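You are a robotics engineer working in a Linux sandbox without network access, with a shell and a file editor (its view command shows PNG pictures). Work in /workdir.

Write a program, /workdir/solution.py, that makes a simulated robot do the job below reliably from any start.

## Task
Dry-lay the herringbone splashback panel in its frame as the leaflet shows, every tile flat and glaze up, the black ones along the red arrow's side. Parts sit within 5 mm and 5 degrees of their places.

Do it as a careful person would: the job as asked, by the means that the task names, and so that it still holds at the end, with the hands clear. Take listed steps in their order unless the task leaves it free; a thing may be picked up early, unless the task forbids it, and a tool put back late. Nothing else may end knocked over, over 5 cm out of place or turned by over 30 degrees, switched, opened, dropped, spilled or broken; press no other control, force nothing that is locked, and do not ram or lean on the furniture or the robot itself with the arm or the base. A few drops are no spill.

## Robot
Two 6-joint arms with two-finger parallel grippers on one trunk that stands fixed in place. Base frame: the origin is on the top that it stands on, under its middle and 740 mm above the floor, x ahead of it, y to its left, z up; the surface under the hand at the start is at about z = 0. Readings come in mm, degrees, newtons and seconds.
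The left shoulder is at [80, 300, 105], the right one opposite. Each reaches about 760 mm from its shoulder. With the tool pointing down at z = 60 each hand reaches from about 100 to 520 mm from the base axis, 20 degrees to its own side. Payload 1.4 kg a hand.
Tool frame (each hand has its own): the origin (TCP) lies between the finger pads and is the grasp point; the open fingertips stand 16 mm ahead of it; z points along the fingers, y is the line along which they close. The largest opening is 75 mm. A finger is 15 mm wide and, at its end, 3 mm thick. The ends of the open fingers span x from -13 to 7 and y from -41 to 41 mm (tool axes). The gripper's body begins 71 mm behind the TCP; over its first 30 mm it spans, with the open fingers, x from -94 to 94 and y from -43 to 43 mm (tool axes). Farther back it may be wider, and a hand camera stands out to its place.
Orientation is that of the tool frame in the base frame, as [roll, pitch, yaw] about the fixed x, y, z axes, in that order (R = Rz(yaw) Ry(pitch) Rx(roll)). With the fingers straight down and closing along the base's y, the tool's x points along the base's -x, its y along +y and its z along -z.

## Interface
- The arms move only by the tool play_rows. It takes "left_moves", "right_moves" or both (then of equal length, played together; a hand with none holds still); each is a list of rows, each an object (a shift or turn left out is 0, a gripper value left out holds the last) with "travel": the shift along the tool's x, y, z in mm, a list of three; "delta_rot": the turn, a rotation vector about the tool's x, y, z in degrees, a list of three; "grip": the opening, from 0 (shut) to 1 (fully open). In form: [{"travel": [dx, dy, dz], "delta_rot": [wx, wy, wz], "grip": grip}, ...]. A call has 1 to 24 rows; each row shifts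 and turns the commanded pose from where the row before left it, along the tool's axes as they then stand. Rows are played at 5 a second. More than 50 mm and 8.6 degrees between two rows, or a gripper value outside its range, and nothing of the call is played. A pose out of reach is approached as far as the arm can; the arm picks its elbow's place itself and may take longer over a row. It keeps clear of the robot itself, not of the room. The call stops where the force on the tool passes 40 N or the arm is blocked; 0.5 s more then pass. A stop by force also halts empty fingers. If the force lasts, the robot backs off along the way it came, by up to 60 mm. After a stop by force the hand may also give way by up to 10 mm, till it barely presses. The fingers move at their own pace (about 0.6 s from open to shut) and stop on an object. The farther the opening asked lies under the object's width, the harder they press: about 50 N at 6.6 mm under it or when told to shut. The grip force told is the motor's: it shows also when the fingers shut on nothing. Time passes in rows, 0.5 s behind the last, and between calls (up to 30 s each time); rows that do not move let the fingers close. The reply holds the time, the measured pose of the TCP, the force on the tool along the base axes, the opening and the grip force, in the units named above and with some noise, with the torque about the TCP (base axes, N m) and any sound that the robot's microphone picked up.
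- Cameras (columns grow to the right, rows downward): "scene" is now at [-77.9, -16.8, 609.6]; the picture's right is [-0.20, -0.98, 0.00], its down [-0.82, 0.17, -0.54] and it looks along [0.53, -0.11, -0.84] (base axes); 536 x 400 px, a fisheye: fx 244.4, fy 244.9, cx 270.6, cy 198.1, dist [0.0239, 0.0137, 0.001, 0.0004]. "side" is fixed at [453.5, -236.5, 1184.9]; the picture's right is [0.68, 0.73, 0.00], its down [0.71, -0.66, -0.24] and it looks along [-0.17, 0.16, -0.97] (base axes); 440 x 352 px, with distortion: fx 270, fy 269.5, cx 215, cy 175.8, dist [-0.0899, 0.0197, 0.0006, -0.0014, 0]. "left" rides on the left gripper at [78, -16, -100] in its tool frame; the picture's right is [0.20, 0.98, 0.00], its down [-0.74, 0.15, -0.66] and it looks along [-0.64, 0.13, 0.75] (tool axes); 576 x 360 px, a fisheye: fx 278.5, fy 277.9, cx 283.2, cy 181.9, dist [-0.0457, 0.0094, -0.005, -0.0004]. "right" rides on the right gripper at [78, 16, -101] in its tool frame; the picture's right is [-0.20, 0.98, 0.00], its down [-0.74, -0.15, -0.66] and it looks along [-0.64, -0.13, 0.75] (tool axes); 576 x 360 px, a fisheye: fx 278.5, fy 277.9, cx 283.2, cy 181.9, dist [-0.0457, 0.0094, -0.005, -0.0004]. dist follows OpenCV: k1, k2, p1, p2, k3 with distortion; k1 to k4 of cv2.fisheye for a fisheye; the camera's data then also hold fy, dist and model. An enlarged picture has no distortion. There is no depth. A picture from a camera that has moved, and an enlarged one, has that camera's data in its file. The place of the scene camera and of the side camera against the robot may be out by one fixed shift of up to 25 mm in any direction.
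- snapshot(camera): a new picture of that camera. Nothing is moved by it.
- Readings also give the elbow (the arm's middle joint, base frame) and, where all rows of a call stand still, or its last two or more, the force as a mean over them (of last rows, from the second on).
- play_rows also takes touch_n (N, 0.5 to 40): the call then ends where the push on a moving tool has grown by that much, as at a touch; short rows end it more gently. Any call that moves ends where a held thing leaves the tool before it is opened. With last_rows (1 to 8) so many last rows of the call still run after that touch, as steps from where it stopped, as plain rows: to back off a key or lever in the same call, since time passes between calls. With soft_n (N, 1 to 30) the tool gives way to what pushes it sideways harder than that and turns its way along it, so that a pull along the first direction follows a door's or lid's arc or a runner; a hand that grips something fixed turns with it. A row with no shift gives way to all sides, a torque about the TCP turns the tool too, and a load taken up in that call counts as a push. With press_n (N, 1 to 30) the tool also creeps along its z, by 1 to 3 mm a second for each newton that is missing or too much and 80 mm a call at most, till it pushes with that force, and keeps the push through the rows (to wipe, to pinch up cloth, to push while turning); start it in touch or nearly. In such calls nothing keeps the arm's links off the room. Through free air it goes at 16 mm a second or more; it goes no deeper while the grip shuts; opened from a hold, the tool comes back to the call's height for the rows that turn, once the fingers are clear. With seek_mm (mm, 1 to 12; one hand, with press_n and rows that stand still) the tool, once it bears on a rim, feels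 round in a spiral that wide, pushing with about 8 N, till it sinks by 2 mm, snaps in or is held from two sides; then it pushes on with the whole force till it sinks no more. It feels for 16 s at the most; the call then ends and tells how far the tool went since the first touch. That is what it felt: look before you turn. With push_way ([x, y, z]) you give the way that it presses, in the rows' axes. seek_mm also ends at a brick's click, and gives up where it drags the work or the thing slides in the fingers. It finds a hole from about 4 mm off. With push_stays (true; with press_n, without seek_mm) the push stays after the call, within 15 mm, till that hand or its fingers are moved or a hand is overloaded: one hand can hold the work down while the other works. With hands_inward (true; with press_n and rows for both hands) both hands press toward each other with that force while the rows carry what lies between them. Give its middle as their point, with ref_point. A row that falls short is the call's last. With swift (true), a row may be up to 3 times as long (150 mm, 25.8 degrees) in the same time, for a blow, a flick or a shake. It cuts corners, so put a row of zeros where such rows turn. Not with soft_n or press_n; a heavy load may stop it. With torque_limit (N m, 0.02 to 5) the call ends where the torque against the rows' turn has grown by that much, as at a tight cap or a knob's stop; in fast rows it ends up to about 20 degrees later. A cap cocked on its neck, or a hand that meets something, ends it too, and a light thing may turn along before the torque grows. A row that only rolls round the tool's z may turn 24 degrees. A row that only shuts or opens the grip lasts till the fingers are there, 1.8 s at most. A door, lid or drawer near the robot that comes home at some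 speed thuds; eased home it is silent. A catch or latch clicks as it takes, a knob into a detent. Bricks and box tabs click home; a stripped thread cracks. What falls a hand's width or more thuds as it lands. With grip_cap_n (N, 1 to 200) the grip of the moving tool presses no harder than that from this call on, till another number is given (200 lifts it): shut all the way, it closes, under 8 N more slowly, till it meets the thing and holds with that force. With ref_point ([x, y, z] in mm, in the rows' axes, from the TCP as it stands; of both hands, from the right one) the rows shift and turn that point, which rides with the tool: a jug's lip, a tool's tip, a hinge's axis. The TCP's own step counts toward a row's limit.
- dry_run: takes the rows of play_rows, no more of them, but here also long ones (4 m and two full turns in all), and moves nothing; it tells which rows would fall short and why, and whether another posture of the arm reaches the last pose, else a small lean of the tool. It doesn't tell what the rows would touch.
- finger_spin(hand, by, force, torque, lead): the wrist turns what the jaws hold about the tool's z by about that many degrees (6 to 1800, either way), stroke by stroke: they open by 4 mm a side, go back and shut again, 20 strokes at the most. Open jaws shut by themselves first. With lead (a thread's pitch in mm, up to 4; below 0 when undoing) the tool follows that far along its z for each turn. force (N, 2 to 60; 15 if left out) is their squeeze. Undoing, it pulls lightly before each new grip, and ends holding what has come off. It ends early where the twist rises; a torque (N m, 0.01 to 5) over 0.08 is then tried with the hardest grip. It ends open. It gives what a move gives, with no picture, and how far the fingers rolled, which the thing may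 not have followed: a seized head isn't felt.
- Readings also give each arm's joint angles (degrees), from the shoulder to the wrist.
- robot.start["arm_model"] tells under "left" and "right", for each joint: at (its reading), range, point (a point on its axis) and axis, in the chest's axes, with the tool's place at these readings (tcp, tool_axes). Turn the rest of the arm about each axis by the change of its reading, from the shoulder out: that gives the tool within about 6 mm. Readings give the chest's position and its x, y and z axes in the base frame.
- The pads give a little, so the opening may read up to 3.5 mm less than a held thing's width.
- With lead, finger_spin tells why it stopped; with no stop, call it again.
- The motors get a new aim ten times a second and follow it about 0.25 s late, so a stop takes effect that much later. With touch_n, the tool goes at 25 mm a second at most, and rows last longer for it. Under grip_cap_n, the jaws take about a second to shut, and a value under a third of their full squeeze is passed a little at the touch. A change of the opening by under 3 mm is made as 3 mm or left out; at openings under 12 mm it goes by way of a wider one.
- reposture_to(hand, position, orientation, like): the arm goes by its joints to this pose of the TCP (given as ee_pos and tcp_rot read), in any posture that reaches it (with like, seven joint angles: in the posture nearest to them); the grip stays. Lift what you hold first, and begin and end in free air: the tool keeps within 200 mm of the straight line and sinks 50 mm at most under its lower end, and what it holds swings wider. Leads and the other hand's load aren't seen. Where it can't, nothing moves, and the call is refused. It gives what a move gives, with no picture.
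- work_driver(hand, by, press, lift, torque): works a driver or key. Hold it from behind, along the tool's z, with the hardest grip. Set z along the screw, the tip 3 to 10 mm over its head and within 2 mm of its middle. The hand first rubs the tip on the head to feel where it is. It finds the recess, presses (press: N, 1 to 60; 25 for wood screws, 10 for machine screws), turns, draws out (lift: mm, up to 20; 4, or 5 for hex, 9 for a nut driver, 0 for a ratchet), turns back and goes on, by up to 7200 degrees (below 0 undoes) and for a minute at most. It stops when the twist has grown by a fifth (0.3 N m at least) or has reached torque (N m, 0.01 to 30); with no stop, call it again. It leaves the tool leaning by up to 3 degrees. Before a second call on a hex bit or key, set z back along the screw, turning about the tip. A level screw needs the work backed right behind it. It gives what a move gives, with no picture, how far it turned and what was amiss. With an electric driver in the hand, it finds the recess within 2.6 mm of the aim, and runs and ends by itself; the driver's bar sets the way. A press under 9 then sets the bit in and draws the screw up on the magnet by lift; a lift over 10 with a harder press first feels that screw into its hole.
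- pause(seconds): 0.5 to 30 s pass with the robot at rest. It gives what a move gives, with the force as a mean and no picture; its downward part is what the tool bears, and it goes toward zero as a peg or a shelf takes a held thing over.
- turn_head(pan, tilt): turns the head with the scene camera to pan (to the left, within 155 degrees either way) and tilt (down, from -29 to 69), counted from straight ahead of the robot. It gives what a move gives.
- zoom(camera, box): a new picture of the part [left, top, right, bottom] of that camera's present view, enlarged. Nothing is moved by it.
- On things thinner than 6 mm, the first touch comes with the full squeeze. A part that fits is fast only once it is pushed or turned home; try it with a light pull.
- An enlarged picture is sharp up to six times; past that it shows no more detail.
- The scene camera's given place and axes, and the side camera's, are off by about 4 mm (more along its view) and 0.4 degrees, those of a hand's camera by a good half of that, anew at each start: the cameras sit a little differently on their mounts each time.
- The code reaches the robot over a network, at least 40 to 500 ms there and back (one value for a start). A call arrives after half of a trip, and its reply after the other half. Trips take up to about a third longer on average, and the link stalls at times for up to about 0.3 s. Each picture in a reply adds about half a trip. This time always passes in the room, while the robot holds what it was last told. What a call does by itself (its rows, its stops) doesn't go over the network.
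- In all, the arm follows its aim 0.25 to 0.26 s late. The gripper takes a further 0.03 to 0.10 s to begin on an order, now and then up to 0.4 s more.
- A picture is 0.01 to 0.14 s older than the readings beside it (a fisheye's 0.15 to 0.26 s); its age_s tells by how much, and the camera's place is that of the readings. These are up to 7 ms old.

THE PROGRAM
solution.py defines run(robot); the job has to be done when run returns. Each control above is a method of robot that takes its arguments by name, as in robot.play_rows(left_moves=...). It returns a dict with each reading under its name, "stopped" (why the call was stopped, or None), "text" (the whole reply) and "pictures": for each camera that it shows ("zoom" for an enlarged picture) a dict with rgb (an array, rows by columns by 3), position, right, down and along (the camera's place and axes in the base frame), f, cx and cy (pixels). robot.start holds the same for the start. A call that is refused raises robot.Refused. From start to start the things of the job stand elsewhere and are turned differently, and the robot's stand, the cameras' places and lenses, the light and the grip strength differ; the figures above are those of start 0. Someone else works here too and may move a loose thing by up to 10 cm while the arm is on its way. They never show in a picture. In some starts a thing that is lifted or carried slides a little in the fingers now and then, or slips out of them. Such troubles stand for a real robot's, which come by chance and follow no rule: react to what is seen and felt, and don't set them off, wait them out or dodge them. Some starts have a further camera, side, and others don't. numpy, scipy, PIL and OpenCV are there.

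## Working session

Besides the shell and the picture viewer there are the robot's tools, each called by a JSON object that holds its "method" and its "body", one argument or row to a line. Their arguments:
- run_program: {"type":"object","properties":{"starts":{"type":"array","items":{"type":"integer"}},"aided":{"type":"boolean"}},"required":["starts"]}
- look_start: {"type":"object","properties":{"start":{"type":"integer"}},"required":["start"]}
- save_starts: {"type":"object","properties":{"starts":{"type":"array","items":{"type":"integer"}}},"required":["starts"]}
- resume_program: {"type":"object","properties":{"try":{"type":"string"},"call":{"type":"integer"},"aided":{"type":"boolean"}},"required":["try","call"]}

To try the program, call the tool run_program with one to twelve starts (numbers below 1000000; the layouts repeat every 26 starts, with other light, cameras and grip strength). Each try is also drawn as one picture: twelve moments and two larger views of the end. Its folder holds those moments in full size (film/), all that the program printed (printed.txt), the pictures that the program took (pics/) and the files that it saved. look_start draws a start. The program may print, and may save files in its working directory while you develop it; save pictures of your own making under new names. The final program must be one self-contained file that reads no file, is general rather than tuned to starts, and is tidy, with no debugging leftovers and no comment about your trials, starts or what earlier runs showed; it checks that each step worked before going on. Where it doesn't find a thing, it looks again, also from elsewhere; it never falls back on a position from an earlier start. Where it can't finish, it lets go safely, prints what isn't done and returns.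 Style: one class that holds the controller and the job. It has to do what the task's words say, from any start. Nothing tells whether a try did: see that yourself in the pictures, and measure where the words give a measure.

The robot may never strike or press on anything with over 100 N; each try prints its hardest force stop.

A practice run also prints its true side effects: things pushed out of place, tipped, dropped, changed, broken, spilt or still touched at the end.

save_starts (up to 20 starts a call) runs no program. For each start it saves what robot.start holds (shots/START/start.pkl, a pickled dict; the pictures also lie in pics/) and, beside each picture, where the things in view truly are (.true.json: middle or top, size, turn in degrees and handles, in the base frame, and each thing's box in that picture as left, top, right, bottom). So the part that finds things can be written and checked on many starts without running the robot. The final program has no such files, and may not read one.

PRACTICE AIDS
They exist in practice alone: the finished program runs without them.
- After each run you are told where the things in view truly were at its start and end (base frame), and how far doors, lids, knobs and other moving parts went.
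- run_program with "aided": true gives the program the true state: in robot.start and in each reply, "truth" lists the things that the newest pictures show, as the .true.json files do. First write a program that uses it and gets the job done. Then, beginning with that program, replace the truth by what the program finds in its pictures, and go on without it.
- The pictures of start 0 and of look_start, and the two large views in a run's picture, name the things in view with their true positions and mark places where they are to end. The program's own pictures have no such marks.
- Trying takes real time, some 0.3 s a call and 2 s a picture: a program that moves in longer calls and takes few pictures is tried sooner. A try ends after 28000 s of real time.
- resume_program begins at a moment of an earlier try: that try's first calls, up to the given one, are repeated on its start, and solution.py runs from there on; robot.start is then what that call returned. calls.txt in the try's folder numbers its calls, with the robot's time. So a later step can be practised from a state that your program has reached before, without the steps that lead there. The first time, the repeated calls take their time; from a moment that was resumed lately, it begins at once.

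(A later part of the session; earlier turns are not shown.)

```bash
cd /workdir && cat src/c*.py
```

```text
    # ---------------------------------------------------------------- pictures

    @staticmethod
    def camera_pose(picture):
        u, _, vt = np.linalg.svd(np.array([picture['right'], picture['down'], picture['along']], float).T)
        return make_pose(u @ vt, picture['position'])

    def zoom(self, camera, box):
        picture = self.robot.zoom(camera=camera, box=[float(edge) for edge in box])['pictures']['zoom']
        return Record(rgb=self.balanced(np.asarray(picture['rgb'], np.float32)), f=picture['f'], centre=np.array([picture['cx'], picture['cy']]),
                      pose=self.camera_pose(picture), covered=np.zeros(np.shape(picture['rgb'])[:2], np.uint8))

    @staticmethod
    def balanced(rgb):
        """Takes out a camera's brightness and colour cast, by giving the wood its usual colour."""
        sample = np.log(rgb[::4, ::4].reshape(-1, 3) + 1)
        warm, cool = sample[:, 0] - sample[:, 1], sample[:, 2] - sample[:, 1]
        wood = sample[(warm - cool > 0.48) & (warm > 0.13) & (warm < 0.45) & (sample[:, 1] > 4.2)]
        if len(wood) < 300:
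            return rgb
        gain = np.log(WOOD / WOOD[1]) - np.median(wood - wood[:, 1:2], 0) + math.log(WOOD[1]) - np.median(wood[:, 1])
        return rgb * np.float32(np.exp(gain))

    @staticmethod
    def pixels(view, points):
        local = transform(inverse(view.pose), points)
        return view.centre + view.f * local[..., :2] / np.maximum(local[..., 2:], 1.0)

    @staticmethod
    def in_sight(view, pixels):
        height, width = view.covered.shape
        x, y = np.clip(pixels[..., 0], 0, width - 1).astype(int), np.clip(pixels[..., 1], 0, height - 1).astype(int)
        return (x > 2) & (y > 2) & (x < width - 3) & (y < height - 3) & (view.covered[y, x] == 0)

    def cover(self, view, points):
        """Marks the part of the picture that this convex piece of the robot takes up."""
        hull = cv2.convexHull(np.clip(self.pixels(view, points), -5000, 5000).round().astype(np.int32))
        cv2.fillConvexPoly(view.covered, hull, 1)
        cv2.polylines(view.covered, [hull], True, 1, 5)

    def hand_view(self, arm, box=(100, 0, 476, 250)):
        view = self.zoom(arm.name, box)
        view.tool = self.true_pose(arm)
        view.pose = view.tool @ arm.lens
        for hull, side in itertools.product(FINGER_HULLS, (1, -1)):
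            self.cover(view, transform(view.tool, (hull + [0, arm.width / 2, 0]) * [1, side, 1]))
        self.cover(view, transform(view.tool, BODY_HULL))
        return view

    def box_round(self, camera, point, half):
        """A box in a fisheye's picture round this point, which is given in the camera's axes."""
        picture = self.robot.start['pictures'][camera]
        aside = math.hypot(*point[:2]) + 1e-6
        angle = math.atan2(aside, point[2])
        angle *= 1 + sum(k * angle ** (2 * i + 2) for i, k in enumerate(picture['dist']))
        height, width = np.shape(picture['rgb'])[:2]
        middle = np.array([picture['cx'], picture['cy']]) + picture['f'] * angle * point[:2] / aside
        middle = np.clip(middle, half, [width - half, height - half])
        return np.r_[middle - half, middle + half]

    def scene_view(self, point, half=95):
        """An enlarged picture from the scene camera round this point of the bench."""
        view = self.zoom('scene', self.box_round('scene', transform(inverse(self.scene_correction @ self.scene_pose), point), half))
        view.pose = self.scene_correction @ view.pose
        for arm in self.arms:
            chain = np.vstack([arm.base * [1, 1, 0], self.posture(arm, arm.reading).chain]) + arm.error[10:13]
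            for start, end in zip(chain, chain[1:]):
                self.cover(view, np.vstack([start + 36 * CUBE, end + 36 * CUBE]))
            hand = transform(self.true_pose(arm), HAND_BALLS[:, :3])[:, None] + 0.7 * HAND_BALLS[:, 3, None, None] * CUBE
            self.cover(view, np.vstack([*hand, chain[-1] + 30 * CUBE]))
        self.cover(view, np.vstack([MAST[0] + 30 * CUBE, MAST[1] + 8 * CUBE]))
        return view

    def find_fingertips(self, arm):
        """Where the hand's camera truly sits against the fingers, from the tips of the open fingers; None if unclear."""
        view = self.zoom(arm.name, self.box_round(arm.name, transform(inverse(arm.mount), TIP_CORNER * [1, 0, 1]), 125))
        view.pose = arm.mount
        # The fingers stay dark from picture to picture, while dark things behind them do not.
        arm.backdrop = np.maximum(arm.backdrop, cv2.GaussianBlur(view.rgb.max(-1), (0, 0), 0.8))
        normal_matrix, pull = np.zeros((3, 3)), np.zeros(3)
        rays = []
        for side in (1, -1):
            tip = (TIP_CORNER + [0, arm.width / 2, 0]) * [1, side, 1]
            x, y = self.pixels(view, tip).astype(int)
            window = arm.backdrop[y - 45:y + 70, x - 55:x + 56]
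            finger = behind = np.percentile(window[-20:], 12)
            for least in (1.45, 1):
                labels = cv2.connectedComponents(np.uint8(window < least * (finger + behind) / 2))[1]
                rows, columns = np.nonzero(labels == np.bincount(labels[-8:].ravel(), minlength=2)[1:].argmax() + 1)
                if not len(rows) or rows.min() < 8:
                    return None
                column = columns[rows <= rows.min() + 3].mean()
                behind = np.median(window[rows.min() - 8:rows.min() - 3, int(column)])
            found = np.array([x - 55 + column, y - 45.5 + rows.min()])
            ray = arm.mount[:3, :3] @ np.r_[(found - view.centre) / view.f, 1]
            rays.append((np.eye(3) - np.outer(ray, ray) / (ray @ ray), tip))
            normal_matrix += rays[-1][0]
            pull += rays[-1][0] @ tip
        place = np.linalg.solve(normal_matrix, pull)
        fits = all(np.linalg.norm(across @ (tip - place)) < 0.7 for across, tip in rays)
        return place if fits and np.linalg.norm(place - arm.mount[:3, 3]) < 11 else None

    # ---------------------------------------------------------------- coarse search in a view from above

    def from_above(self, views, low, high, z):
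        """Colour classes on a level plane, in cells of 2 mm from its corner low to its corner high."""
        x, y = np.meshgrid(np.arange(low[0], high[0], 2.0), np.arange(low[1], high[1], 2.0), indexing='ij')
        points = np.stack([x, y, np.full_like(x, z)], -1)
        rgb, rank = np.zeros(points.shape, np.float32), np.zeros(x.shape)
        for view in views:
            pixels = self.pixels(view, points)
            own_rank = self.in_sight(view, pixels) / (1 + np.abs(pixels - len(view.rgb) / 2).max(-1))
            better = own_rank > rank
            rgb[better] = cv2.remap(cv2.blur(view.rgb, (2, 2)), pixels.astype(np.float32) + 0.5, None, cv2.INTER_LINEAR)[better]
            rank[better] = own_rank[better]
        seen = rank > 0
        red, green, blue = (np.log(rgb + 8) - np.log(WOOD + 8)).transpose(2, 0, 1)
        warm, cool = red - green, blue - green
        thing = ramp(cool - warm, 0.18, 0.36) * seen
        classes = {'thing': thing, 'wood': seen - thing, 'red': ramp(warm, 0.25, 0.45) * seen,
                   'green': ramp(-warm - cool, 0.02, 0.16) * thing, 'blue': ramp(cool, 0.46, 0.58) * ramp(-warm, 0.35, 0.48) * thing}
        neutral = np.clip(thing - classes['green'] - classes['blue'], 0, 1)
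        classes.update(black=neutral * ramp(-green, 0.35, 0.8), white=neutral * ramp(green, -0.2, 0.3))
        smooth = cv2.GaussianBlur(np.dstack([green, 2 * warm, 2 * cool]).astype(np.float32), (0, 0), 0.7)
        step = cv2.morphologyEx(smooth, cv2.MORPH_GRADIENT, np.ones((3, 3), np.uint8)).max(-1)
        classes['edge'] = ramp(step, 0.08, 0.25) * cv2.erode(np.uint8(seen), np.ones((5, 5), np.uint8))
        return Record(low=np.asarray(low[:2], float), seen=seen, **{name: np.float32(values) for name, values in classes.items()})

    @staticmethod
    def stencil(size, yaw, inner, outer):
        """Weights for the band between two distances from a rectangle's outline (below zero: inside it)."""
        cells = np.arange(-(half := int(math.hypot(*np.add(size, 2 * max(outer, 0))) / 4) + 1), half + 1) * 2.0
        c, s = math.cos(math.radians(yaw)), math.sin(math.radians(yaw))
        distance = np.maximum(np.abs(c * cells[:, None] + s * cells) - size[0] / 2, np.abs(c * cells - s * cells[:, None]) - size[1] / 2)
        weights = (ramp(distance, inner - 1, inner + 1) * ramp(-distance, -outer - 1, 1 - outer)).astype(np.float32)
        return weights / weights.sum()

    def match(self, plan, size, yaws, inside, around, inside_band=(-99, -2), around_band=(5, 13), apart=24):
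        """Places (score, x, y, yaw), best first, where a rectangle of one class lies within a band of another."""
        best, best_yaw = np.full(inside.shape, -9, np.float32), np.zeros(inside.shape)
        for yaw in yaws:
            score = sum(cv2.filter2D(2 * values - plan.seen, -1, self.stencil(size, yaw, *band), borderType=cv2.BORDER_CONSTANT)
                        for values, band in ((inside, inside_band), (around, around_band))) / 2
            best_yaw[score > best] = yaw
            best = np.maximum(best, score)
        rows, columns = np.nonzero((best == cv2.dilate(best, np.ones((apart // 2 | 1,) * 2, np.uint8))) & (best > 0.1))
        return sorted(((best[i, j], *(plan.low + [2 * i, 2 * j]), best_yaw[i, j]) for i, j in zip(rows, columns)), reverse=True)

    def share(self, plan, values, pose, length, width):
        """The mean of a class over a rectangle."""
        along, across = np.meshgrid(np.linspace(-length / 2, length / 2, 25), np.linspace(-width / 2, width / 2, 13))
        cells = (transform(pose, np.stack([along, across, 0 * along], -1))[..., 1::-1] - plan.low[::-1]) / 2
        return float(cv2.remap(np.float32(values), np.float32(cells), None, cv2.INTER_LINEAR).mean())

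    def has_colour(self, plan, kind, pose):
        """Highlights may bleach much of a glaze, so a little of its colour tells."""
        shares = {name: self.share(plan, getattr(plan, name), pose, *np.subtract(TILE[kind][:2], 8)) for name in TILE}
        if kind == 'green':
            return shares['green'] > 0.15
        if kind == 'white':
            return shares['green'] <= 0.15 and shares['blue'] + shares['black'] < 0.2
        return shares['green'] < 0.3 and (shares['black'] + shares['blue'] > 0.15 if kind == 'black' else shares['blue'] + shares['white'] > 0.35)

    # ---------------------------------------------------------------- exact fit of outlines

    @staticmethod
    def outline(kind, eye):
        """Edges that an eye at this place in a thing's own axes sees: points, direction, outward normal, signal."""
        def silhouette(normal, out, top, radius):
            ahead, above = eye @ normal - out, eye[2] - top
            return normal * (out - radius + radius * above / math.hypot(ahead, above)) \
                + UP * (top - radius - radius * ahead / math.hypot(ahead, above))

        edges = []
        for axis, sign in itertools.product((0, 1), (1, -1)):
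            normal, direction = sign * np.eye(3)[axis], np.eye(3)[1 - axis]
            if kind == 'frame':
                inner, half = OPENING[axis], OPENING[1 - axis] - 4
                if eye @ normal < inner:
                    lines = [(normal * (inner + 0.5) + UP * BATTEN_TOP, half, -normal, 'batten'),
                             (normal * inner + UP * BOARD, half, -normal, 'wood')]
                else:
                    lines = [(normal * inner + UP * BATTEN_TOP, half, -normal, 'wood')]
                if eye @ normal < inner + BATTEN:
                    lines.append((normal * (inner + BATTEN) + UP * BATTEN_TOP, half + BATTEN, normal, 'batten'))
                else:
                    lines.append((normal * (inner + BATTEN) + UP * BOARD, half + BATTEN, normal, 'wood'))
            else:
                *halves, radius = GLAZE[kind]
                half = halves[1 - axis] - radius - 1.5
                beyond = eye @ normal - halves[axis]
                if beyond < 10:
                    lines = [(silhouette(normal, halves[axis], TILE[kind][2], radius), half, normal, kind)]
                elif kind == 'black':
                    # The lower its side is seen from, the farther up it mirrors the bench.
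                    lines = [(normal * halves[axis] + UP * (9.5 + 3.3 * ramp(beyond / eye[2], 0.3, 0.9)), half, normal, 'glaze')]
                else:
                    lines = [(normal * (halves[axis] - 0.2) + UP * (TILE[kind][2] - 0.3), half, normal, 'top')]
            for middle, half, outward, signal in lines:
                count = max(6, int(half / (3 if kind == 'frame' else 2)))
                edges.append((middle + np.linspace(-half, half, count)[:, None] * direction, direction, outward, signal))
        return edges

    @staticmethod
    def solids(kind):
        """A thing as boxes in its own axes: lower and upper corner."""
        if kind != 'frame':
            corner = np.array([*GLAZE[kind][:2], TILE[kind][2]])
            return [(corner * [-1, -1, 0], corner)]
        x, y = OPENING
        return [(np.array([x0, y0, 0]), np.array([x1, y1, BATTEN_TOP])) for x0, y0, x1, y1 in (
            (x, -y - BATTEN, x + BATTEN, y + BATTEN), (-x - BATTEN, -y - BATTEN, -x, y + BATTEN),
            (-x, y, x, y + BATTEN), (-x, -y - BATTEN, x, -y))]

    def find_edges(self, view, things, poses, reach):
        """Looks for the things' edges within this many mm of where these poses put them."""
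        eye, parts = view.pose[:3, 3], []
        for index, (thing, pose) in enumerate(zip(things, poses)):
            on_wood = thing.kind == 'black' and thing.spread is not HELD and thing.pose[2, 3] < 3
            for points, direction, outward, signal in self.outline(thing.kind, transform(inverse(pose), eye)):
                signal = 'glaze' if on_wood else signal
                parts.append([points, transform(pose, points)] + [np.repeat([value], len(points), 0) for value in (
                    pose[:3, :3] @ direction, pose[:3, :3] @ outward, signal, index, len(parts), int(direction[0]))])
        local, points, direction, outward, signal, owner, line, axis = (np.concatenate(column) for column in zip(*parts))
        pixels = self.pixels(view, points)
        along = self.pixels(view, points + direction) - pixels
        along /= np.linalg.norm(along, axis=1, keepdims=True) + 1e-9
        normal = along[:, ::-1] * [-1, 1]
        normal *= np.sign(((self.pixels(view, points + outward) - pixels) * normal).sum(1))[:, None]
        depth = (points - eye) @ view.pose[:3, 2]
        scale = np.hypot(view.f, ((pixels - view.centre) * normal).sum(1)) / np.maximum(depth, 1)
        shown = (depth > 20) & self.in_sight(view, pixels + 3 * normal) & self.in_sight(view, pixels - 3 * normal)
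        # Far off and at a grazing angle, the edges of the frame and the panel run into each other.
        crowded = np.array([thing.kind == 'frame' or thing.spread is LAID for thing in things])[owner]
        shown &= ~crowded | (np.linalg.norm(points - eye, axis=1) < np.maximum(190, 3 * (eye[2] - points[:, 2])))
        for index, (thing, pose) in enumerate(zip(things, poses)):
            start = transform(inverse(pose), points)
            ray = transform(inverse(pose), eye) - start + 1e-9
            for low, high in self.solids(thing.kind):
                near, far = np.sort([(low - 0.6 - start) / ray, (high + 0.6 - start) / ray], 0)
                shown &= (owner == index) | (np.maximum(near.max(1), 0) > far.min(1))
        total = np.bincount(owner, minlength=len(things))
        local, signal, owner, line, axis, pixels, along, normal, scale = (
            column[shown] for column in (local, signal, owner, line, axis, pixels, along, normal, scale))
        edges = Record(local=local, owner=owner, line=line, axis=axis, normal=normal, scale=scale, signal=signal, total=total,
                       pixels=pixels, found=np.zeros(len(owner), bool))
        if len(owner):
            offset, edges.found = self.find_steps(view, pixels, along, normal, signal, np.maximum(2.5, reach * scale))
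            edges.pixels = pixels + offset[:, None] * normal
        return edges

    @staticmethod
    def find_steps(view, pixels, along, normal, signal, reach):
        """The strongest fall of each point's colour signal along its normal: its offset, and whether it is clear."""
        pace = np.maximum(0.5, reach / 20)
        offsets = np.arange(-25, 26) * pace[:, None]
        colours = sum(cv2.remap(view.rgb, np.float32((pixels + k * along)[:, None] + offsets[..., None] * normal[:, None]),
                                None, cv2.INTER_LINEAR, borderMode=cv2.BORDER_REPLICATE) for k in range(-2, 3)) / 5
        red, green, blue = np.log(colours + 12).transpose(2, 0, 1)
        brightest = cv2.morphologyEx(np.maximum(np.maximum(red, green), blue), cv2.MORPH_OPEN, np.ones((1, 7), np.uint8))
        signals = {'green': 1.5 * (green - np.maximum(red, blue)), 'blue': blue - np.maximum(red, green),
                   'white': np.minimum(np.minimum(red, green), blue), 'black': -0.6 * brightest,
                   'top': blue, 'glaze': blue - red, 'wood': red - blue, 'batten': 2 * red}
        values = np.select([(signal == name)[:, None] for name in signals], list(signals.values()))
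        fall = np.zeros_like(values)
        fall[:, 5:-5] = (values[:, 2:-8] + values[:, 3:-7] - values[:, 7:-3] - values[:, 8:-2]) / 2
        nearness = np.exp(-0.5 * (offsets / reach[:, None]) ** 2) * (np.abs(offsets) <= reach[:, None])
        row, peak = np.arange(len(pixels)), np.clip((fall * nearness).argmax(1), 5, 45)
        window = colours[row[:, None], peak[:, None] + np.arange(-4, 5)]
        contrast = window[:, :1] - window[:, -1:]
        inside = np.clip(((window - window[:, -1:]) * contrast).sum(-1) / ((contrast ** 2).sum(-1) + 1e-3), 0, 1)
        return (offsets[row, peak] + (inside.sum(1) - 4.5) * pace,
                (fall[row, peak] > 0.1) & (np.abs(offsets[row, peak]) < reach - pace))

    def fit(self, view, pivot, covariance, things, reaches=(7, 4, 2.5, 1.5, 1.2), start=0.0):
        """Moves the camera (about the pivot) and the things till their outlines lie on the picture's edges.

        Each thing has a kind, a pose and a spread (in its own axes, or a covariance); a held tile rides with the camera.
        """
        count = len(things) + 1
        axes = [np.kron(np.eye(2), thing.pose[:3, :3]) for thing in things]
        priors = [np.linalg.inv(covariance)] + [
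            a / thing.spread ** 2 @ a.T if thing.spread.ndim == 1 else np.linalg.inv(thing.spread) for a, thing in zip(axes, things)]
        changes = np.zeros((count, 6))
        changes[0] = start
        seen_from = Record(**vars(view))
        rides = np.array([among(thing, [arm.held for arm in self.arms]) for thing in things])
        rounded = np.array([thing.kind == 'black' for thing in things])

        def arrange():
            correction = moved(pivot, changes[0]) @ inverse(pivot)
            seen_from.pose = correction @ view.pose
            return [(correction if held else np.eye(4)) @ moved(thing.pose, change)
                    for thing, change, held in zip(things, changes[1:], rides)]

        for reach in reaches:
            edges = self.find_edges(seen_from, things, arrange(), reach)
            rows = np.arange(len(edges.owner))[:, None]
            for _ in range(4):
                poses = np.array(arrange())
                origins = poses[edges.owner, :3, 3]
                points = np.einsum('nij,nj->ni', poses[edges.owner, :3, :3], edges.local) + origins
                miss = ((self.pixels(seen_from, points) - edges.pixels) * edges.normal).sum(1) / edges.scale
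                local = transform(inverse(seen_from.pose), points)
                slope = np.c_[edges.normal, -(edges.normal * local[:, :2]).sum(1) / local[:, 2]] @ seen_from.pose[:3, :3].T
                slope /= np.linalg.norm(slope, axis=1, keepdims=True)
                jacobian = np.zeros((len(miss), 6 * count))
                jacobian[:, :6] = -np.c_[slope, np.cross(points - pivot[:3, 3] - changes[0, :3], slope)] * ~rides[edges.owner, None]
                jacobian[rows, 6 * edges.owner[:, None] + np.arange(6, 12)] = np.c_[slope, np.cross(points - origins, slope)]
                noise = (0.3 + 0.3 / edges.scale) * np.where(rounded[edges.owner], 1.8, 1.0)
                weight = edges.found / noise ** 2 / (1 + (miss / np.maximum(0.8 * noise, reach / 4)) ** 2)
                # All points of one edge share a small error, and a thing may lie much farther off than expected.
                by_line = (np.unique(edges.line)[:, None] == edges.line) * weight
                shared = by_line / (by_line.sum(1) + 1e-9)[:, None]
                bias = shared @ noise / 2
                weighted = jacobian.T * weight - ((by_line @ jacobian).T * bias ** 2 / (1 + by_line.sum(1) * bias ** 2)) @ by_line
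                prior = block_diag(*(part / (1 + change @ part @ change / 12) for part, change in zip(priors, changes)))
                information = weighted @ jacobian + prior
                changes -= np.linalg.solve(information, weighted @ miss + prior @ changes.ravel()).reshape(-1, 6)
        edges.miss, edges.agrees = miss, edges.found & (np.abs(miss) < 1.6 * noise)
        shown, agreeing = (np.bincount(2 * edges.owner + edges.axis, weights, 2 * len(things)).reshape(-1, 2)
                           for weights in (None, edges.agrees))
        doubt = np.linalg.inv(information)
        return Record(change=changes[0], poses=arrange(), camera=seen_from.pose, covariance=doubt[:6, :6], edges=edges,
                      doubts=[doubt[i:i + 6, i:i + 6] for i in range(6, 6 * count, 6)],
                      agreeing=agreeing.sum(1), points=shown.sum(1), shown=shown.sum(1) / edges.total,
                      support=agreeing.sum(1) / np.maximum(shown.sum(1), 1), pinned=(agreeing / np.maximum(shown, 6)).min(1),
                      sides=[np.sum(np.bincount(edges.line, edges.agrees & (edges.owner == i)) >= 3) for i in range(len(things))])
```

```bash
cd /workdir && cat src/d*.py
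```

```text
    # ---------------------------------------------------------------- the map of the bench

    @staticmethod
    def footprint(tile, pose=None, margin=0.0):
        length, width, _ = TILE[tile.kind]
        return rectangle(tile.pose if pose is None else pose, length + 2 * margin, width + 2 * margin)

    def frame_footprint(self):
        return rectangle(self.frame.pose, *(2 * (OPENING + BATTEN)))

    def battens(self):
        return [rectangle(self.frame.pose @ shift(*(low + high)[:2] / 2), *(high - low)[:2]) for low, high in self.solids('frame')]

    def feet(self):
        """The outlines of the robot's feet on the bench."""
        return [rectangle(shift(*arm.base[:2]), 70, 195) for arm in self.arms] + [rectangle(shift(*MAST[0]), 90, 90)]

    def obstacles(self, but):
        """The outline and the top of everything that lies on the bench, but for one tile."""
        return [(outline, BATTEN_TOP) for outline in self.battens()] + [(outline, 5.0) for outline in self.feet()] + [
            (self.footprint(tile), self.footprint(tile)[:, 2].max() + TILE[tile.kind][2]) for tile in self.tiles if tile is not but]

    def survey(self):
        """Looks the bench over with the scene camera, both arms out of the way."""
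        swing = next(self.park_swings)
        for arm in self.arms:
            self.park(arm, swing)
        views = [self.scene_view([x, y, 0]) for x in (30, 450) for y in (-480, 0, 480)]
        if self.frame is None:
            self.find_frame(views)
        plan = self.from_above(views, MAP_LOW, MAP_HIGH, 12)
        self.map_bench(plan)
        self.map_tiles(views, plan)

    def find_frame(self, views):
        """Finds the frame and its arrow; the frame's known size also sets the scene camera's height and tilt right."""
        plan = self.from_above(views, MAP_LOW, MAP_HIGH, BATTEN_TOP)
        for _, x, y, yaw in self.match(plan, 2 * OPENING, range(0, 180, 5), plan.thing, plan.wood, (-40, -2), (3, 19), 100)[:3]:
            view = self.scene_view([x, y, 0], 100)
            frame = Record(kind='frame', pose=flat(x, y, yaw), spread=spread(20, 0.01, 0.002, 4))
            result = self.fit(view, view.pose, np.diag(spread(0.1, 14, 0.5, 0.01) ** 2), [frame], (14, 10, 7, 4, 2.5, 2))
            correction = result.camera @ inverse(view.pose)
            view.pose, pose = result.camera, result.poses[0]
            near = self.from_above([view], pose[:2, 3] - 230, pose[:2, 3] + 230, BATTEN_TOP)
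            ends = [pose, pose @ turn('z', 180)]
            reds = [self.share(near, near.red, end @ shift(OPENING[0] + BATTEN / 2, 0), BATTEN, 40) for end in ends]
            if result.support[0] > 0.4 and max(reds) > 0.04 + 2 * min(reds):
                frame.pose, frame.spread = ends[int(np.argmax(reds))], FIXED
                self.frame, self.scene_correction = frame, correction @ self.scene_correction
                for other in views:
                    other.pose = correction @ other.pose
                return
        raise RuntimeError('the frame with its red arrow was not found')

    def map_bench(self, plan):
        """Notes where the bench top is, where it is bare, and how far each spot is from the standing leaflet."""
        wood = cv2.morphologyEx(np.uint8(plan.wood > 0.5), cv2.MORPH_OPEN, np.ones((15, 15), np.uint8))
        count, labels, stats, middles = cv2.connectedComponentsWithStats(wood)
        pieces = [i for i in range(1, count) if stats[i, cv2.CC_STAT_AREA] > 1500
                  and np.linalg.norm(MAP_LOW + 2 * middles[i, ::-1] - self.frame.pose[:2, 3]) < 800]
        spots = cv2.findNonZero(np.uint8(np.isin(labels, pieces)))
        top = cv2.fillConvexPoly(np.zeros_like(wood), cv2.convexHull(spots), 1)
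        things = cv2.morphologyEx(np.uint8(plan.thing > 0.5), cv2.MORPH_CLOSE, np.ones((3, 3), np.uint8)) & top
        cv2.fillConvexPoly(things, np.int32(self.cells(self.frame_footprint())[::-1]).T, 0)
        outlines = cv2.findContours(things, cv2.RETR_EXTERNAL, cv2.CHAIN_APPROX_SIMPLE)[0]
        square = np.uint8(self.stencil((84, 84), yaw_of(self.frame.pose), -99, 0) > 0)
        large = cv2.morphologyEx(cv2.drawContours(things, outlines, -1, 1, -1), cv2.MORPH_OPEN, square)
        # The leaflet stands behind the frame; of what it covers in the picture, only its foot is seen in its true place.
        spots = transform(inverse(self.frame.pose), np.pad(MAP_LOW + 2 * np.argwhere(large), ((0, 0), (0, 1))))
        spots = spots[spots[:, 0] > OPENING[0]]
        beside = np.ones_like(large)
        if len(spots):
            foot = spots[spots[:, 0] < spots[:, 0].min() + 40] + [8, 0, 0]
            cells = self.cells(transform(self.frame.pose, np.vstack([foot, foot + [200, 0, 0]])))
            cv2.fillConvexPoly(beside, cv2.convexHull(np.int32(cells[::-1]).T), 0)
        self.bench = Record(top=top > 0, bare=plan.wood > 0.5, leaflet=large > 0, to_leaflet=2 * cv2.distanceTransform(beside, cv2.DIST_L2, 5))

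    def map_tiles(self, views, plan, confirmed=()):
        """Drops loose tiles from the map that are gone, and adds those that show up."""
        self.tiles = [tile for tile in self.tiles if tile.pose[2, 3] > 3 or among(tile, confirmed)
                      or self.share(plan, plan.wood, tile.pose, *np.subtract(TILE[tile.kind][:2], 8)) < 0.55]
        places = []
        for kinds, period in ((('green', 'white'), 180), (('blue',), 90), (('black',), 180)):
            found = self.match(plan, TILE[kinds[0]][:2], range(0, period, 10), plan.thing, plan.wood)
            places += [(score, kind, flat(x, y, yaw)) for score, x, y, yaw in found if score > 0.45 for kind in kinds]
        settled = [self.footprint(tile) for tile in self.tiles if tile.spread is PERCHED] + [self.footprint(tile) for tile in confirmed]
        for score, kind, pose in sorted(places, key=lambda place: -place[0]):
            tile = Record(kind=kind, pose=pose, spread=spread(8, 0.005, 0.005, 6), slot=None)
            core = self.footprint(tile, margin=-7)
            # The small tiles are told by their shape alone, where that is clear: glare may take all of their colour.
            plain = score > {'black': 0.8, 'blue': 0.92}.get(kind, 1)
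            if (any(gap(core, outline) < 0 for outline in [self.frame_footprint()] + settled)
                    or any(gap(self.footprint(tile, margin=-10), outline) < -12 for outline in self.feet())
                    or self.bench.to_leaflet[self.cells(pose[:3, 3])] < 8 or not (plain or self.has_colour(plan, kind, pose))
                    or self.share(plan, plan.seen, pose, *np.add(TILE[kind][:2], 14)) < 0.86):
                continue
            view = max(views, key=lambda view: self.in_sight(view, self.pixels(view, core)).sum()
                       - np.abs(self.pixels(view, pose[:3, 3]) / len(view.rgb) - 0.5).max())
            result = self.fit(view, view.pose, np.diag(spread(0.002, 4, 0.0005, 0.0005) ** 2), [tile], (8, 5, 3, 2))
            if result.support[0] < (0.4 if plain else 0.6) or result.sides[0] < (2 if plain else 3 if kind == 'black' else 4):
                continue
            tile.pose, tile.spread = result.poses[0], LOOSE
            settled.append(self.footprint(tile))
            known = [other for other in self.tiles
                     if other.spread is LOOSE and gap(self.footprint(other), self.footprint(tile, margin=-7)) < 0]
            same = next((other for other in known if other.kind in (kind, 'green' if kind == 'white' else kind)), None)
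            self.tiles = [other for other in self.tiles if other is same or not among(other, known)]
            if same is None:
                self.tiles.append(tile)
            elif self.misplacement(same, tile.pose) > 7:
                same.pose = min(self.alike_poses(kind, tile.pose), key=lambda alike: abs(wrapped(yaw_of(alike) - yaw_of(same.pose))))

    @staticmethod
    def alike_poses(kind, pose):
        """The poses in which a tile looks the same."""
        return [pose @ turn('z', yaw) for yaw in range(0, 360, 90 if kind == 'blue' else 180)]

    def misplacement(self, tile, pose):
        """How far the tile's worst corner is from lying at this pose, seen from above."""
        return min(np.linalg.norm((self.footprint(tile) - self.footprint(tile, alike))[:, :2], axis=1).max()
                   for alike in self.alike_poses(tile.kind, pose))

    def loose_tiles(self, kind):
        return [tile for tile in self.tiles if tile.kind == kind and tile.slot is None]

    def forget(self, tile):
        self.tiles = [other for other in self.tiles if other is not tile]
        if tile.slot is not None:
            tile.slot.tile, tile.slot = None, None

    def lose(self, arm, tile):
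        """Takes a tile off the map; this arm is to look for it."""
        self.forget(tile)
        arm.lost = tile

    @staticmethod
    def stray(kind, pose):
        """A tile that is not on the map, but may lie about here."""
        return Record(kind=kind, pose=pose, spread=LOOSE, slot=None)

    def without_things(self, cells, but=None):
        """These cells of the map, less those that the frame, the tiles and the robot take up."""
        cells = np.uint8(cells)
        for outline in [self.frame_footprint()] + [outline for outline, _ in self.obstacles(but)]:
            cv2.fillConvexPoly(cells, np.int32(self.cells(outline)[::-1]).T, 0)
        return cells

    def resting(self, tile, pose):
        """The pose in which a tile comes to rest at this place, on whatever lies there."""
        level = flat(*pose[:2, 3], yaw_of(pose))
        length, width, _ = TILE[tile.kind]
        spots = np.array(list(itertools.product(np.linspace(-1, 1, 21) * (length / 2 - 2), np.linspace(-1, 1, 11) * (width / 2 - 2), [1])))
        points, heights = transform(level, spots)[:, :2], np.zeros(len(spots))
        for outline, top in self.obstacles(tile) + [(self.frame_footprint(), BOARD)]:
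            if gap(outline, self.footprint(tile, level)) < 0:
                heights = np.maximum(heights, [top * (cv2.pointPolygonTest(np.float32(outline[:, :2]), point, False) > 0) for point in points])
        along, across, z = linprog([0, 0, 1], -spots, -heights, bounds=(None, None)).x
        return level @ shift(0, 0, z) @ turn('y', -math.degrees(math.atan(along))) @ turn('x', math.degrees(math.atan(across)))

    def search(self, kind):
        """Looks for such a tile with the hands: on the parts of the bench that the map does not explain, and then in the frame."""
        visits = np.zeros(self.bench.top.shape, int)
        cells = MAP_LOW + 2 * np.indices(visits.shape).transpose(1, 2, 0)
        while not self.loose_tiles(kind):
            unclear = self.without_things(self.bench.top & ~self.bench.bare & ~self.bench.leaflet)
            unclear = cv2.GaussianBlur(np.float32(cv2.erode(unclear, np.ones((7, 7)))), (0, 0), 12)
            cell = np.unravel_index(np.argmax((unclear > 0.06) * (3 + unclear / 2 - visits)), visits.shape)
            if unclear[cell] <= 0.06 or visits[cell] >= 3:
                break
            stations = self.stations(cells[cell], 100)[visits[cell]:]
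            visits += np.linalg.norm(cells - cells[cell], axis=-1) < 70
            if stations:
                self.attempt('search', lambda: self.look_from(*stations[0]))
        for side in (1, -1):
            if not self.loose_tiles(kind):
                half = self.frame.pose @ shift(0, side * OPENING[1] / 2)
                arm = min(self.arms, key=lambda arm: math.dist(arm.base[:2], half[:2, 3]))
                arm.lost = self.stray(kind, half)
                self.find_lost(arm)

    # ---------------------------------------------------------------- looking with a hand

    def take_turn(self, arm):
        """Clears the way for this arm and, the first time, gets to know it."""
        self.park(self.arms[1 - arm.index])
        self.rise(arm)
        if not arm.calibrated:
            self.calibrate(arm)

    def calibrate(self, arm):
        """Measures the camera against the fingertips, and the arm's error against the things on the bench."""
        marks = [tile.pose[:3, 3] for tile in self.tiles] + list(self.frame_footprint()) * 2
        stations = [self.about_base(arm, swing, radius, 85) for swing in range(-100, 101, 20) for radius in (240, 320, 400)]
        stations = sorted((tool for tool in stations if self.within_reach(arm, tool, 2)), key=lambda tool: -sum(
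            math.exp(-(np.linalg.norm(mark[:2] - tool[:2, 3]) / 130) ** 2) for mark in marks))
        earlier, looks = None, 0
        for number, tool in enumerate(stations[:9]):
            self.travel(arm, tool, FULL_OPENING)
            if arm.lens is arm.mount:
                place = self.find_fingertips(arm)
                if place is not None and earlier is not None and np.linalg.norm(place - earlier) < 0.8:
                    arm.lens = make_pose(arm.mount[:3, :3], place)
                earlier = place
            if arm.lens is not arm.mount or number > 5:
                looks += self.look(arm).trusted
            if looks >= 2:
                break
        arm.calibrated = True

    def look_from(self, arm, tool):
        self.take_turn(arm)
        self.travel(arm, tool, FULL_OPENING)
        return self.look(arm, explore=230)

    def viewpoints(self, arm, point, height):
        """Poses at this height from which the hand's camera sees a point of the bench past the fingers."""
        outward = math.degrees(math.atan2(point[1] - arm.base[1], point[0] - arm.base[0]))
        tools = [flat(*point[:2], yaw, height) @ shift(x - 4 * lean, y) @ turn('y', 180 - lean) for lean in (0, 20, 35)
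                 for yaw in (yaw_of(arm.reading), outward) for x, y in ((60, 0), (30, 80), (30, -80), (-50, 0))]
        return [tool for tool in tools if self.within_reach(arm, tool, 1)]

    def stations(self, point, height):
        """The viewpoints of both arms, as (arm, pose), those of the nearer arm first."""
        arms = sorted(self.arms, key=lambda arm: math.dist(arm.base[:2], point[:2]))
        return [(arm, tool) for arm in arms for tool in self.viewpoints(arm, point, height)]

    def lock(self, arm, view, things):
        """Fits a hand's picture to the map; where much of the map disagrees, also as if the arm's error had been misjudged."""
        to_pose = self.error_map(arm, arm.reading)
        resting = np.array([thing is not arm.held for thing in things])

        def fit(doubt, *settings):
            result = self.fit(view, view.tool, to_pose @ doubt @ to_pose.T, things, *settings)
            strayed = np.array([math.dist(pose[:2, 3], thing.pose[:2, 3]) for thing, pose in zip(things, result.poses)])
            result.scores = resting * result.agreeing / (1 + (strayed / 11) ** 4)
            result.score, result.doubt = result.scores.sum(), doubt
            result.trusted = result.score > max(24, 0.45 * result.points[resting].sum())
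            result.doubtful = not result.trusted and result.points[resting].sum() > 60
            return result

        best = first = fit(arm.doubt)
        if first.score < 0.7 * first.points[resting].sum() or not arm.calibrated:
            for start in self.starts(view, things):
                other = fit(arm.doubt + ARM_DOUBT / 2, (10, 7, 4, 2.5, 1.5, 1.2), start)
                witnesses = other.scores > np.maximum(0.6 * other.points, 15)
                if other.trusted and other.score > max(best.score, 1.15 * first.score + 10) and witnesses[0] + witnesses.sum() > 1:
                    best = other
        arm.doubt = best.doubt
        return best

    def starts(self, view, things):
        """Changes of the tool's estimate that would make a mapped thing meet a like thing in the picture."""
        middle = view.tool[:2, 3]
        plan = self.from_above([view], middle - 260, middle + 260, 14)
        starts = []
        for thing in sorted(things, key=lambda thing: (thing is not self.frame) * math.dist(thing.pose[:2, 3], middle)):
            yaws = yaw_of(thing.pose) + np.arange(-6, 7, 3)
            if thing is self.frame:
                places = self.match(plan, 2 * OPENING, yaws, plan.thing, plan.wood, (-20, -2), (3, 19))
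            elif thing.spread is LOOSE and len(starts) < 4:
                places = [place for place in self.match(plan, TILE[thing.kind][:2], yaws, plan.thing, plan.wood) if place[0] > 0.4]
            else:
                continue
            starts += [change_between(view.tool, thing.pose @ inverse(flat(x, y, yaw)) @ view.tool)
                       for _, x, y, yaw in places if math.dist(thing.pose[:2, 3], (x, y)) < 55][:1]
        return starts

    def look(self, arm, focus=None, explore=0):
        """Takes a picture with the hand and brings the arm's error and the poses of the things in it up to date.

        The result tells whether the picture could be trusted, and how much of the focus's outline agrees with it.
        """
        view = self.hand_view(arm)
        if arm.held is not None:
            arm.held.pose = view.tool @ arm.grasp
        things = [self.frame] + [tile for tile in self.tiles if np.linalg.norm(tile.pose[:2, 3] - view.tool[:2, 3]) < 230]
        result = self.lock(arm, view, things)
        result.view, result.things, result.focus, result.focus_support, result.focus_hidden = view, things, 0.0, 0.0, False
        if result.trusted:
            self.learn_error(arm, result.change, result.covariance)
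            view.pose = result.camera
        for index, (thing, pose, support, pinned) in enumerate(zip(things, result.poses, result.support, result.pinned)):
            if thing is arm.held:
                self.update_hold(arm, arm.lens @ inverse(result.camera) @ pose, support)
            elif result.trusted and thing is not self.frame and support > 0.4 and pinned > 0.2:
                thing.pose = pose
            if thing is focus:
                result.focus_hidden = result.points[index] < 30
                if result.trusted or thing is arm.held:
                    result.focus, result.focus_support, result.focus_doubt = min(support, 1.5 * pinned), support, result.doubts[index]
        if explore:
            if arm.held is not None:
                self.cover(view, transform(arm.held.pose, CUBE * np.add(TILE[arm.held.kind], 4) / 2 + 7 * UP))
            self.explore(view, explore, [thing for thing, support, sides in zip(things, result.support, result.sides)
                                         if thing.spread is LOOSE and result.trusted and support > 0.6 and sides > 2])
        return result

    def update_hold(self, arm, hold, support):
        """Takes over how the tile is seen to sit in the fingers; a larger change only where no other edges are near it."""
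        outline = self.footprint(arm.held)
        if support > 0.35 and size_of(change_between(arm.grasp, hold)) < 3:
            arm.hold = hold
        elif support > 0.5 and all(top < outline[:, 2].min() - 5 or gap(outline, other) > 6 for other, top in self.obstacles(arm.held)):
            arm.hold = arm.grasp = hold
        arm.held.pose = self.true_pose(arm) @ arm.hold

    def explore(self, view, reach, confirmed):
        """Maps what a hand's picture shows within this reach of the fingers."""
        low = np.clip(2 * np.floor((view.pose[:2, 3] + 0.6 * view.pose[2, 3] * view.pose[:2, 2] - reach) / 2), MAP_LOW, MAP_HIGH - 2 * reach)
        plan = self.from_above([view], low, low + 2 * reach, 12)
        self.map_tiles([view], plan, confirmed)
        row, column = self.cells(low)
        patch = np.s_[row:row + reach, column:column + reach]
        self.bench.bare[patch] = np.where(plan.seen, plan.wood > 0.5, self.bench.bare[patch])

    def fallen_in(self, view, tile):
        """The pose near its last known one at which this picture shows a lost tile, lying on whatever it fell on; or None."""
        eye, height, size = view.pose[:3, 3], TILE[tile.kind][2], np.multiply(GLAZE[tile.kind][:2], 2)

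        def top_in_picture(kind, pose):
            return np.float32(self.pixels(view, rectangle(pose, *TILE[kind])))

        guesses, fits = [], []
        for z in (14, 30):
            plan = self.from_above([view], tile.pose[:2, 3] - 160, tile.pose[:2, 3] + 160, z)
            inside = plan.black if tile.kind == 'black' else plan.thing * (1 - plan.edge)
            for _, x, y, yaw in self.match(plan, size, range(0, 180, 6), inside, plan.edge, (-99, -5), (-2, 2), 12)[:14]:
                pose = flat(x, y, yaw)
                for _ in range(3):
                    top = self.resting(tile, pose)[2, 3] + height
                    pose = flat(*(eye + ([x, y, z] - eye) * (top - eye[2]) / (z - eye[2]))[:2], yaw)
                guesses.append(pose)
        for pose in [tile.pose] + guesses:
            guess = Record(kind=tile.kind, pose=self.resting(tile, pose), spread=spread(6, 3, 4, 5))
            plan = self.from_above([view], pose[:2, 3] - 60, pose[:2, 3] + 60, guess.pose[2, 3] + height)
            if self.share(plan, getattr(plan, tile.kind), pose, *(size - 8)) < 0.3:
                continue
            result = self.fit(view, view.pose, np.diag(FIXED ** 2), [guess], (10, 7, 4, 2.5, 1.5))
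            outline = top_in_picture(tile.kind, result.poses[0])
            known = any(cv2.intersectConvexConvex(outline, top_in_picture(other.kind, other.pose))[0] > 0.55 * cv2.contourArea(outline)
                        for other in self.tiles if other.kind == tile.kind)
            # A gap in the panel looks much like a white tile, but has an open side.
            closed = result.pinned[0] > 0.62 and result.sides[0] == 4 if tile.kind == 'white' else result.pinned[0] > 0.45
            borne = abs(result.poses[0][2, 3] - self.resting(tile, result.poses[0])[2, 3]) < 6
            if closed and borne and not known and result.shown[0] > 0.55 and result.support[0] > 0.65:
                fits.append((result.support[0] * result.shown[0], result.poses[0]))
        return max(fits, key=lambda entry: entry[0])[1] if fits else None
```

```bash
cd /workdir && cat src/e*.py
```

```text
    # ---------------------------------------------------------------- planning

    @staticmethod
    def fingertips_at(pose, lean, roll=0):
        """The tool pose that puts the lowest point of the fingertips at this pose's origin."""
        corner = TIP_HALF_LENGTH * np.clip(lean * math.cos(math.radians(roll)) / 10, -1, 1)
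        return pose @ turn('y', 180 - lean) @ turn('z', roll) @ shift(-corner, 0, -TIP_AHEAD)

    def grip(self, kind, lean):
        """The tool's pose in the axes of the tile that it grips: a shallow grip, so that the fingers clear the neighbours."""
        return self.fingertips_at(shift(0, 0, TILE[kind][2] - GRIP_DEPTH[kind] - abs(lean) / 40), lean)

    def strain(self, arm, tool, lean, opening):
        """The cost of working at this pose, infinite where the arm cannot come down to it."""
        if not (self.within_reach(arm, tool, 1, opening) and self.within_reach(arm, self.raised(arm, tool, HOVER), 0, opening)):
            return math.inf
        _, _, elbow, _, tilt, roll = np.abs(np.degrees(self.posture(arm, tool).angles))
        return abs(lean) * (1 if lean > 0 else 1.5) + 0.6 * max(0, 45 - elbow) + 0.3 * max(0, roll - 95) + 0.1 * tilt

    def reluctance(self, pose, key):
        """The cost of trying again at a place where a step has failed, the more so with the same arm and lean."""
        return sum(50 + 50 * (key == failed) for place, failed in self.setbacks if math.dist(place[:2, 3], pose[:2, 3]) < 15)

    def ways(self, kind, poses, keys=None):
        """For each arm and lean that can serve a tile at one of these (cost, pose): the least cost and its pose."""
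        ways = {}
        for key in keys or itertools.product((0, 1), LEANS):
            arm, lean = self.arms[key[0]], key[1]
            for extra, pose in poses:
                if math.dist(pose[:2, 3], arm.base[:2]) < 660:
                    cost = extra + self.strain(arm, pose @ self.grip(kind, lean), lean, TILE[kind][1] + 12) + self.reluctance(pose, key)
                    if cost < ways.get(key, (math.inf,))[0]:
                        ways[key] = cost, pose
        return ways

    def finger_room(self, tile, pose):
        """The free width beside a tile at this pose, on its left and on its right, where the fingertips come down."""
        _, width, height = TILE[tile.kind]
        rooms = []
        for side in (1, -1):
            tip = transform(pose, [0, side * width / 2, height - GRIP_DEPTH[tile.kind] - 1.5])
            near = [outline for outline, top in self.obstacles(tile)
                    if top > tip[2] and np.linalg.norm(outline[:, :2] - tip[:2], axis=1).min() < 200]
            rooms.append(next((room for room in (17, 14, 11, 9, 7.5) if all(
                gap(rectangle(pose @ shift(1, side * (width + room) / 2), 28, room), outline) > 0 for outline in near)), 0))
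        return rooms

    def ways_to_take(self, tile, pose=None):
        poses = [(min(self.finger_room(tile, alike)), alike) for alike in self.alike_poses(tile.kind, tile.pose if pose is None else pose)]
        return self.ways(tile.kind, [(4 * max(0, 14 - room), alike) for room, alike in poses if room])

    def ways_to_lay(self, slot):
        poses = self.alike_poses(slot.kind, self.frame.pose @ slot.aim)
        ways = self.ways(slot.kind, [(2 * self.release_height(None, slot.kind, pose, self.grip(slot.kind, 0)), pose) for pose in poses])
        # At a strong lean the camera only grazes the panel.
        return {key: (cost + 10 * max(0, key[1] - 20) - self.reluctance(pose, None), pose) for key, (cost, pose) in ways.items()}

    def release_height(self, tile, kind, pose, tool_in_tile):
        """How far above this pose a tile has to be let go so that the opening fingers stay above what is beside it."""
        height = 0.0
        for side in (1, -1):
            corners = [[x, side * (TILE[kind][1] + TIP_THICKNESS) / 2, TIP_AHEAD] for x in (-TIP_HALF_LENGTH, TIP_HALF_LENGTH)]
            tips = transform(pose @ tool_in_tile, corners)
            swept = rectangle(flat(*tips.mean(0)[:2], yaw_of(pose)) @ shift(0, 2.5 * side), 28, 8)
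            height = max([height] + [top + 0.9 - tips[:, 2].min() for outline, top in self.obstacles(tile) if gap(swept, outline) < 0])
        return height

    def free_spots(self, tile):
        """Poses at which this tile could lie on the bare bench with room for the fingers."""
        free = self.without_things(self.bench.bare & self.bench.top, tile)
        room = 2 * cv2.distanceTransform(cv2.medianBlur(free, 7), cv2.DIST_L2, 5)
        length, width, _ = TILE[tile.kind]
        spine = np.linspace(-1, 1, 5)[:, None] * [(length - width) / 2, 0, 0]
        middles = MAP_LOW + 24 * np.argwhere(room[::12, ::12] > width / 2 + 17)
        poses = (flat(x, y, yaw) for x, y in middles for yaw in range(0, 90 if tile.kind == 'blue' else 180, 30))
        return [pose for pose in poses if room[self.cells(transform(pose, spine))].min() > width / 2 + 17]

    def plan_relay(self, tile, takes, lays, target):
        """The best spot to put a tile down so that it can be taken again in a way that reaches its place."""
        givers = sorted(takes, key=lambda key: takes[key][0])
        givers = [key for key in givers if sum(other[0] == key[0] for other in givers[:givers.index(key)]) < 2]
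        bases = [self.arms[index].base[:2] for index in {key[0] for key in lays}]

        def detour(pose):
            reach = [min(math.dist(pose[:2, 3], base) for base in group) for group in (bases, [self.arms[key[0]].base[:2] for key in givers])]
            return 0.03 * (math.dist(pose[:2, 3], tile.pose[:2, 3]) + math.dist(pose[:2, 3], target[:2, 3])) \
                + sum(0.25 * max(0, radius - 400) + 0.25 * max(0, 220 - radius) for radius in reach)

        plans = []
        for spot in sorted(self.free_spots(tile), key=detour)[:400]:
            poses = [(0, pose) for pose in self.alike_poses(tile.kind, spot)]
            puts = self.ways(tile.kind, poses, givers)
            if puts and self.misplacement(tile, spot) > 25:
                onward = min([cost + lays[key][0] for key, (cost, _) in self.ways(tile.kind, poses, list(lays)).items()] or [300])
                plans += [(takes[key][0] + cost + onward + detour(spot), key, pose) for key, (cost, pose) in puts.items()]
            if sum(plan[0] < 300 for plan in plans) > 12:
                break
        return min(plans, key=lambda plan: plan[0], default=None)

    def plan_touch(self, tile, point, way, normal=None):
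        """How to draw the shut fingers along a way from a point of a tile (all in its axes): cost, arm, tool pose; or None.

        Only upright fingers take a tile along by pressing on it. Behind the side with a given normal they may also lean,
        and with the hand turned on its side they reach farthest.
        """
        manners = [(0, 0, aside) for aside in (0, 45, -45, 90, -90)]
        if normal is not None:
            manners += [(lean, roll, aside) for lean in (12, 24, 34, 42, 50) for roll in (0, 90, -90) for aside in (0, 20, -20)]
        outlines = [outline for outline, top in self.obstacles(tile) if top > tile.pose[2, 3] + 2]
        plans = []
        for arm, (lean, roll, aside) in itertools.product(self.arms, manners):
            x, y, _ = point - transform(inverse(tile.pose), arm.base)
            tool = self.fingertips_at(flat(*point[:2], math.degrees(math.atan2(y, x)) + aside, point[2]), lean, roll)
            if normal is not None:
                low = transform(tool, SHUT_FINGERS)
                low = low[low[:, 2] < TILE[tile.kind][2] + 1]
                back = shift(*normal * (4 + ((point - low) @ normal).max()))
                tool, low = back @ tool, cv2.convexHull(np.float32(transform(tile.pose @ back, low)[:, :2]))[:, 0]
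            cost = self.strain(arm, tile.pose @ tool, lean, 0)
            if (cost < min([plan[0] for plan in plans] + [math.inf]) and self.within_reach(arm, tile.pose @ shift(*way) @ tool, 0, 0)
                    and (normal is None or all(gap(low, outline) > 2.5 for outline in outlines))):
                plans.append((cost, arm, tool))
        return plans[-1] if plans else None

    @staticmethod
    def pushed(tile, point, way):
        """Where a tile ends up if this point of it is moved along this way (both in its axes)."""
        pose, gyration = np.eye(4), math.hypot(*TILE[tile.kind][:2]) / 2.3
        for _ in range(8):
            lever = np.cross(UP, pose[:3, :3] @ point)
            angle = lever @ way / 8 / (gyration ** 2 + lever @ lever)
            pose = moved(pose, np.r_[way / 8 - angle * lever, angle * UP])
        return tile.pose @ pose

    def shortfall(self, pose):
        """How far a tile lies beyond the circle within which a hand can grip it however it is turned."""
        return min(math.dist(pose[:2, 3], arm.base[:2]) for arm in self.arms) - 485

    def slides(self, tile, point, direction):
        """Where a tile gets to if it is pushed on and on at this point: length of the way, pose, number of tiles met."""
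        outlines = [(outline, min(6.0, gap(self.footprint(tile), outline)) - 1) for outline, top in self.obstacles(tile)
                    if top > tile.pose[2, 3] + 2]
        to_leaflet = min(16, self.bench.to_leaflet[self.cells(self.footprint(tile))].min() - 3)
        for length in (20, 40, 60, 80, 100):
            goal = self.pushed(tile, point, length * direction)
            outline = self.footprint(tile, goal)
            met = [other for other, least in outlines if gap(outline, other) < least]
            if (self.bench.to_leaflet[self.cells(outline)].min() < to_leaflet or any(np.ptp(other, axis=0).max() > 120 for other in met)
                    or not self.bench.top[self.cells(self.footprint(tile, goal, 15))].all()):
                return
            yield length, goal, len(met)

    def plan_drag(self, tile):
        """How to shift a tile that no hand can grip where it lies: to where one can, or else nearer."""
        length, width, height = TILE[tile.kind]
        touches = [(height * UP, angle, None) for angle in range(0, 360, 30)]
        for angle, part, slant in itertools.product((0, 90, 180, 270), (0, 0.55, -0.55), (0, 15, -15, 30, -30)):
            point = turn('z', angle)[:3, :3] @ [-1, part, 1] * [length / 2, width / 2, 2.5]
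            touches.append((point, angle + slant, -turn('z', angle)[:3, 0]))
        plans, now = [], self.shortfall(tile.pose)
        for point, angle, normal in touches:
            direction, touch, bumps, before = turn('z', angle)[:3, 0], None, 0, 150 + max(now, 0)
            for distance, goal, met in self.slides(tile, point, direction):
                left = self.shortfall(goal)
                if left > max(now, -20) or (touch := touch or self.plan_touch(tile, point, 50 * direction, normal)) is None:
                    break
                takes = [cost for cost, _ in self.ways_to_take(tile, goal).values()]
                cost, bumps = min(takes + [150 + max(left, 0)]), bumps + met
                # A tile tends to stop short, so the pose one step back counts too.
                if takes or now > 0 and left < now - 12:
                    key = touch[1].index, angle, normal is None
                    effort = 0.4 * touch[0] + 0.4 * abs(wrapped(angle, 90)) + 0.1 * distance + 15 * bumps + 15 * (normal is None) + self.reluctance(tile.pose, key)
                    plans.append(Record(cost=150 + (cost + before) / 2 + effort, action='drag', tile=tile, key=key, tool=touch[2],
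                                        way=distance * direction, goal=goal, pressing=normal is None))
                before = cost
        return min(plans, key=lambda plan: plan.cost, default=None)

    def plan(self, slot):
        """The next thing to do for a place in the frame: lay a tile there, or first bring one within reach."""
        lays = self.ways_to_lay(slot)
        if not lays:
            raise RuntimeError('the place is out of reach')
        target = self.frame.pose @ slot.aim
        tiles = self.loose_tiles(slot.kind)
        tiles = [tile for tile in tiles if tile.pose[2, 3] > 3] or tiles
        takes = [self.ways_to_take(tile) for tile in tiles]
        plans = [Record(cost=ways[key][0] + lays[key][0] + 0.02 * math.dist(tile.pose[:2, 3], target[:2, 3]),
                        action='lay', tile=tile, key=key, start=ways[key][1], goal=lays[key][1])
                 for tile, ways in zip(tiles, takes) for key in ways if key in lays]
        easiest = [min([cost for cost, _ in ways.values()] + [999]) for ways in takes]
        for least, tile, ways in sorted(zip(easiest, tiles, takes), key=lambda entry: entry[0]):
            if any(plan.cost < (100 if plan.action == 'lay' else 300) for plan in plans):
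                break
            if ways and (relay := self.plan_relay(tile, ways, lays, target)) is not None:
                cost, key, goal = relay
                plans.append(Record(cost=cost + 60, action='relay', tile=tile, key=key, start=ways[key][1], goal=goal))
            if least > 110 and (drag := self.plan_drag(tile)) is not None:
                plans.append(drag)
        return min(plans, key=lambda plan: plan.cost, default=None)
```

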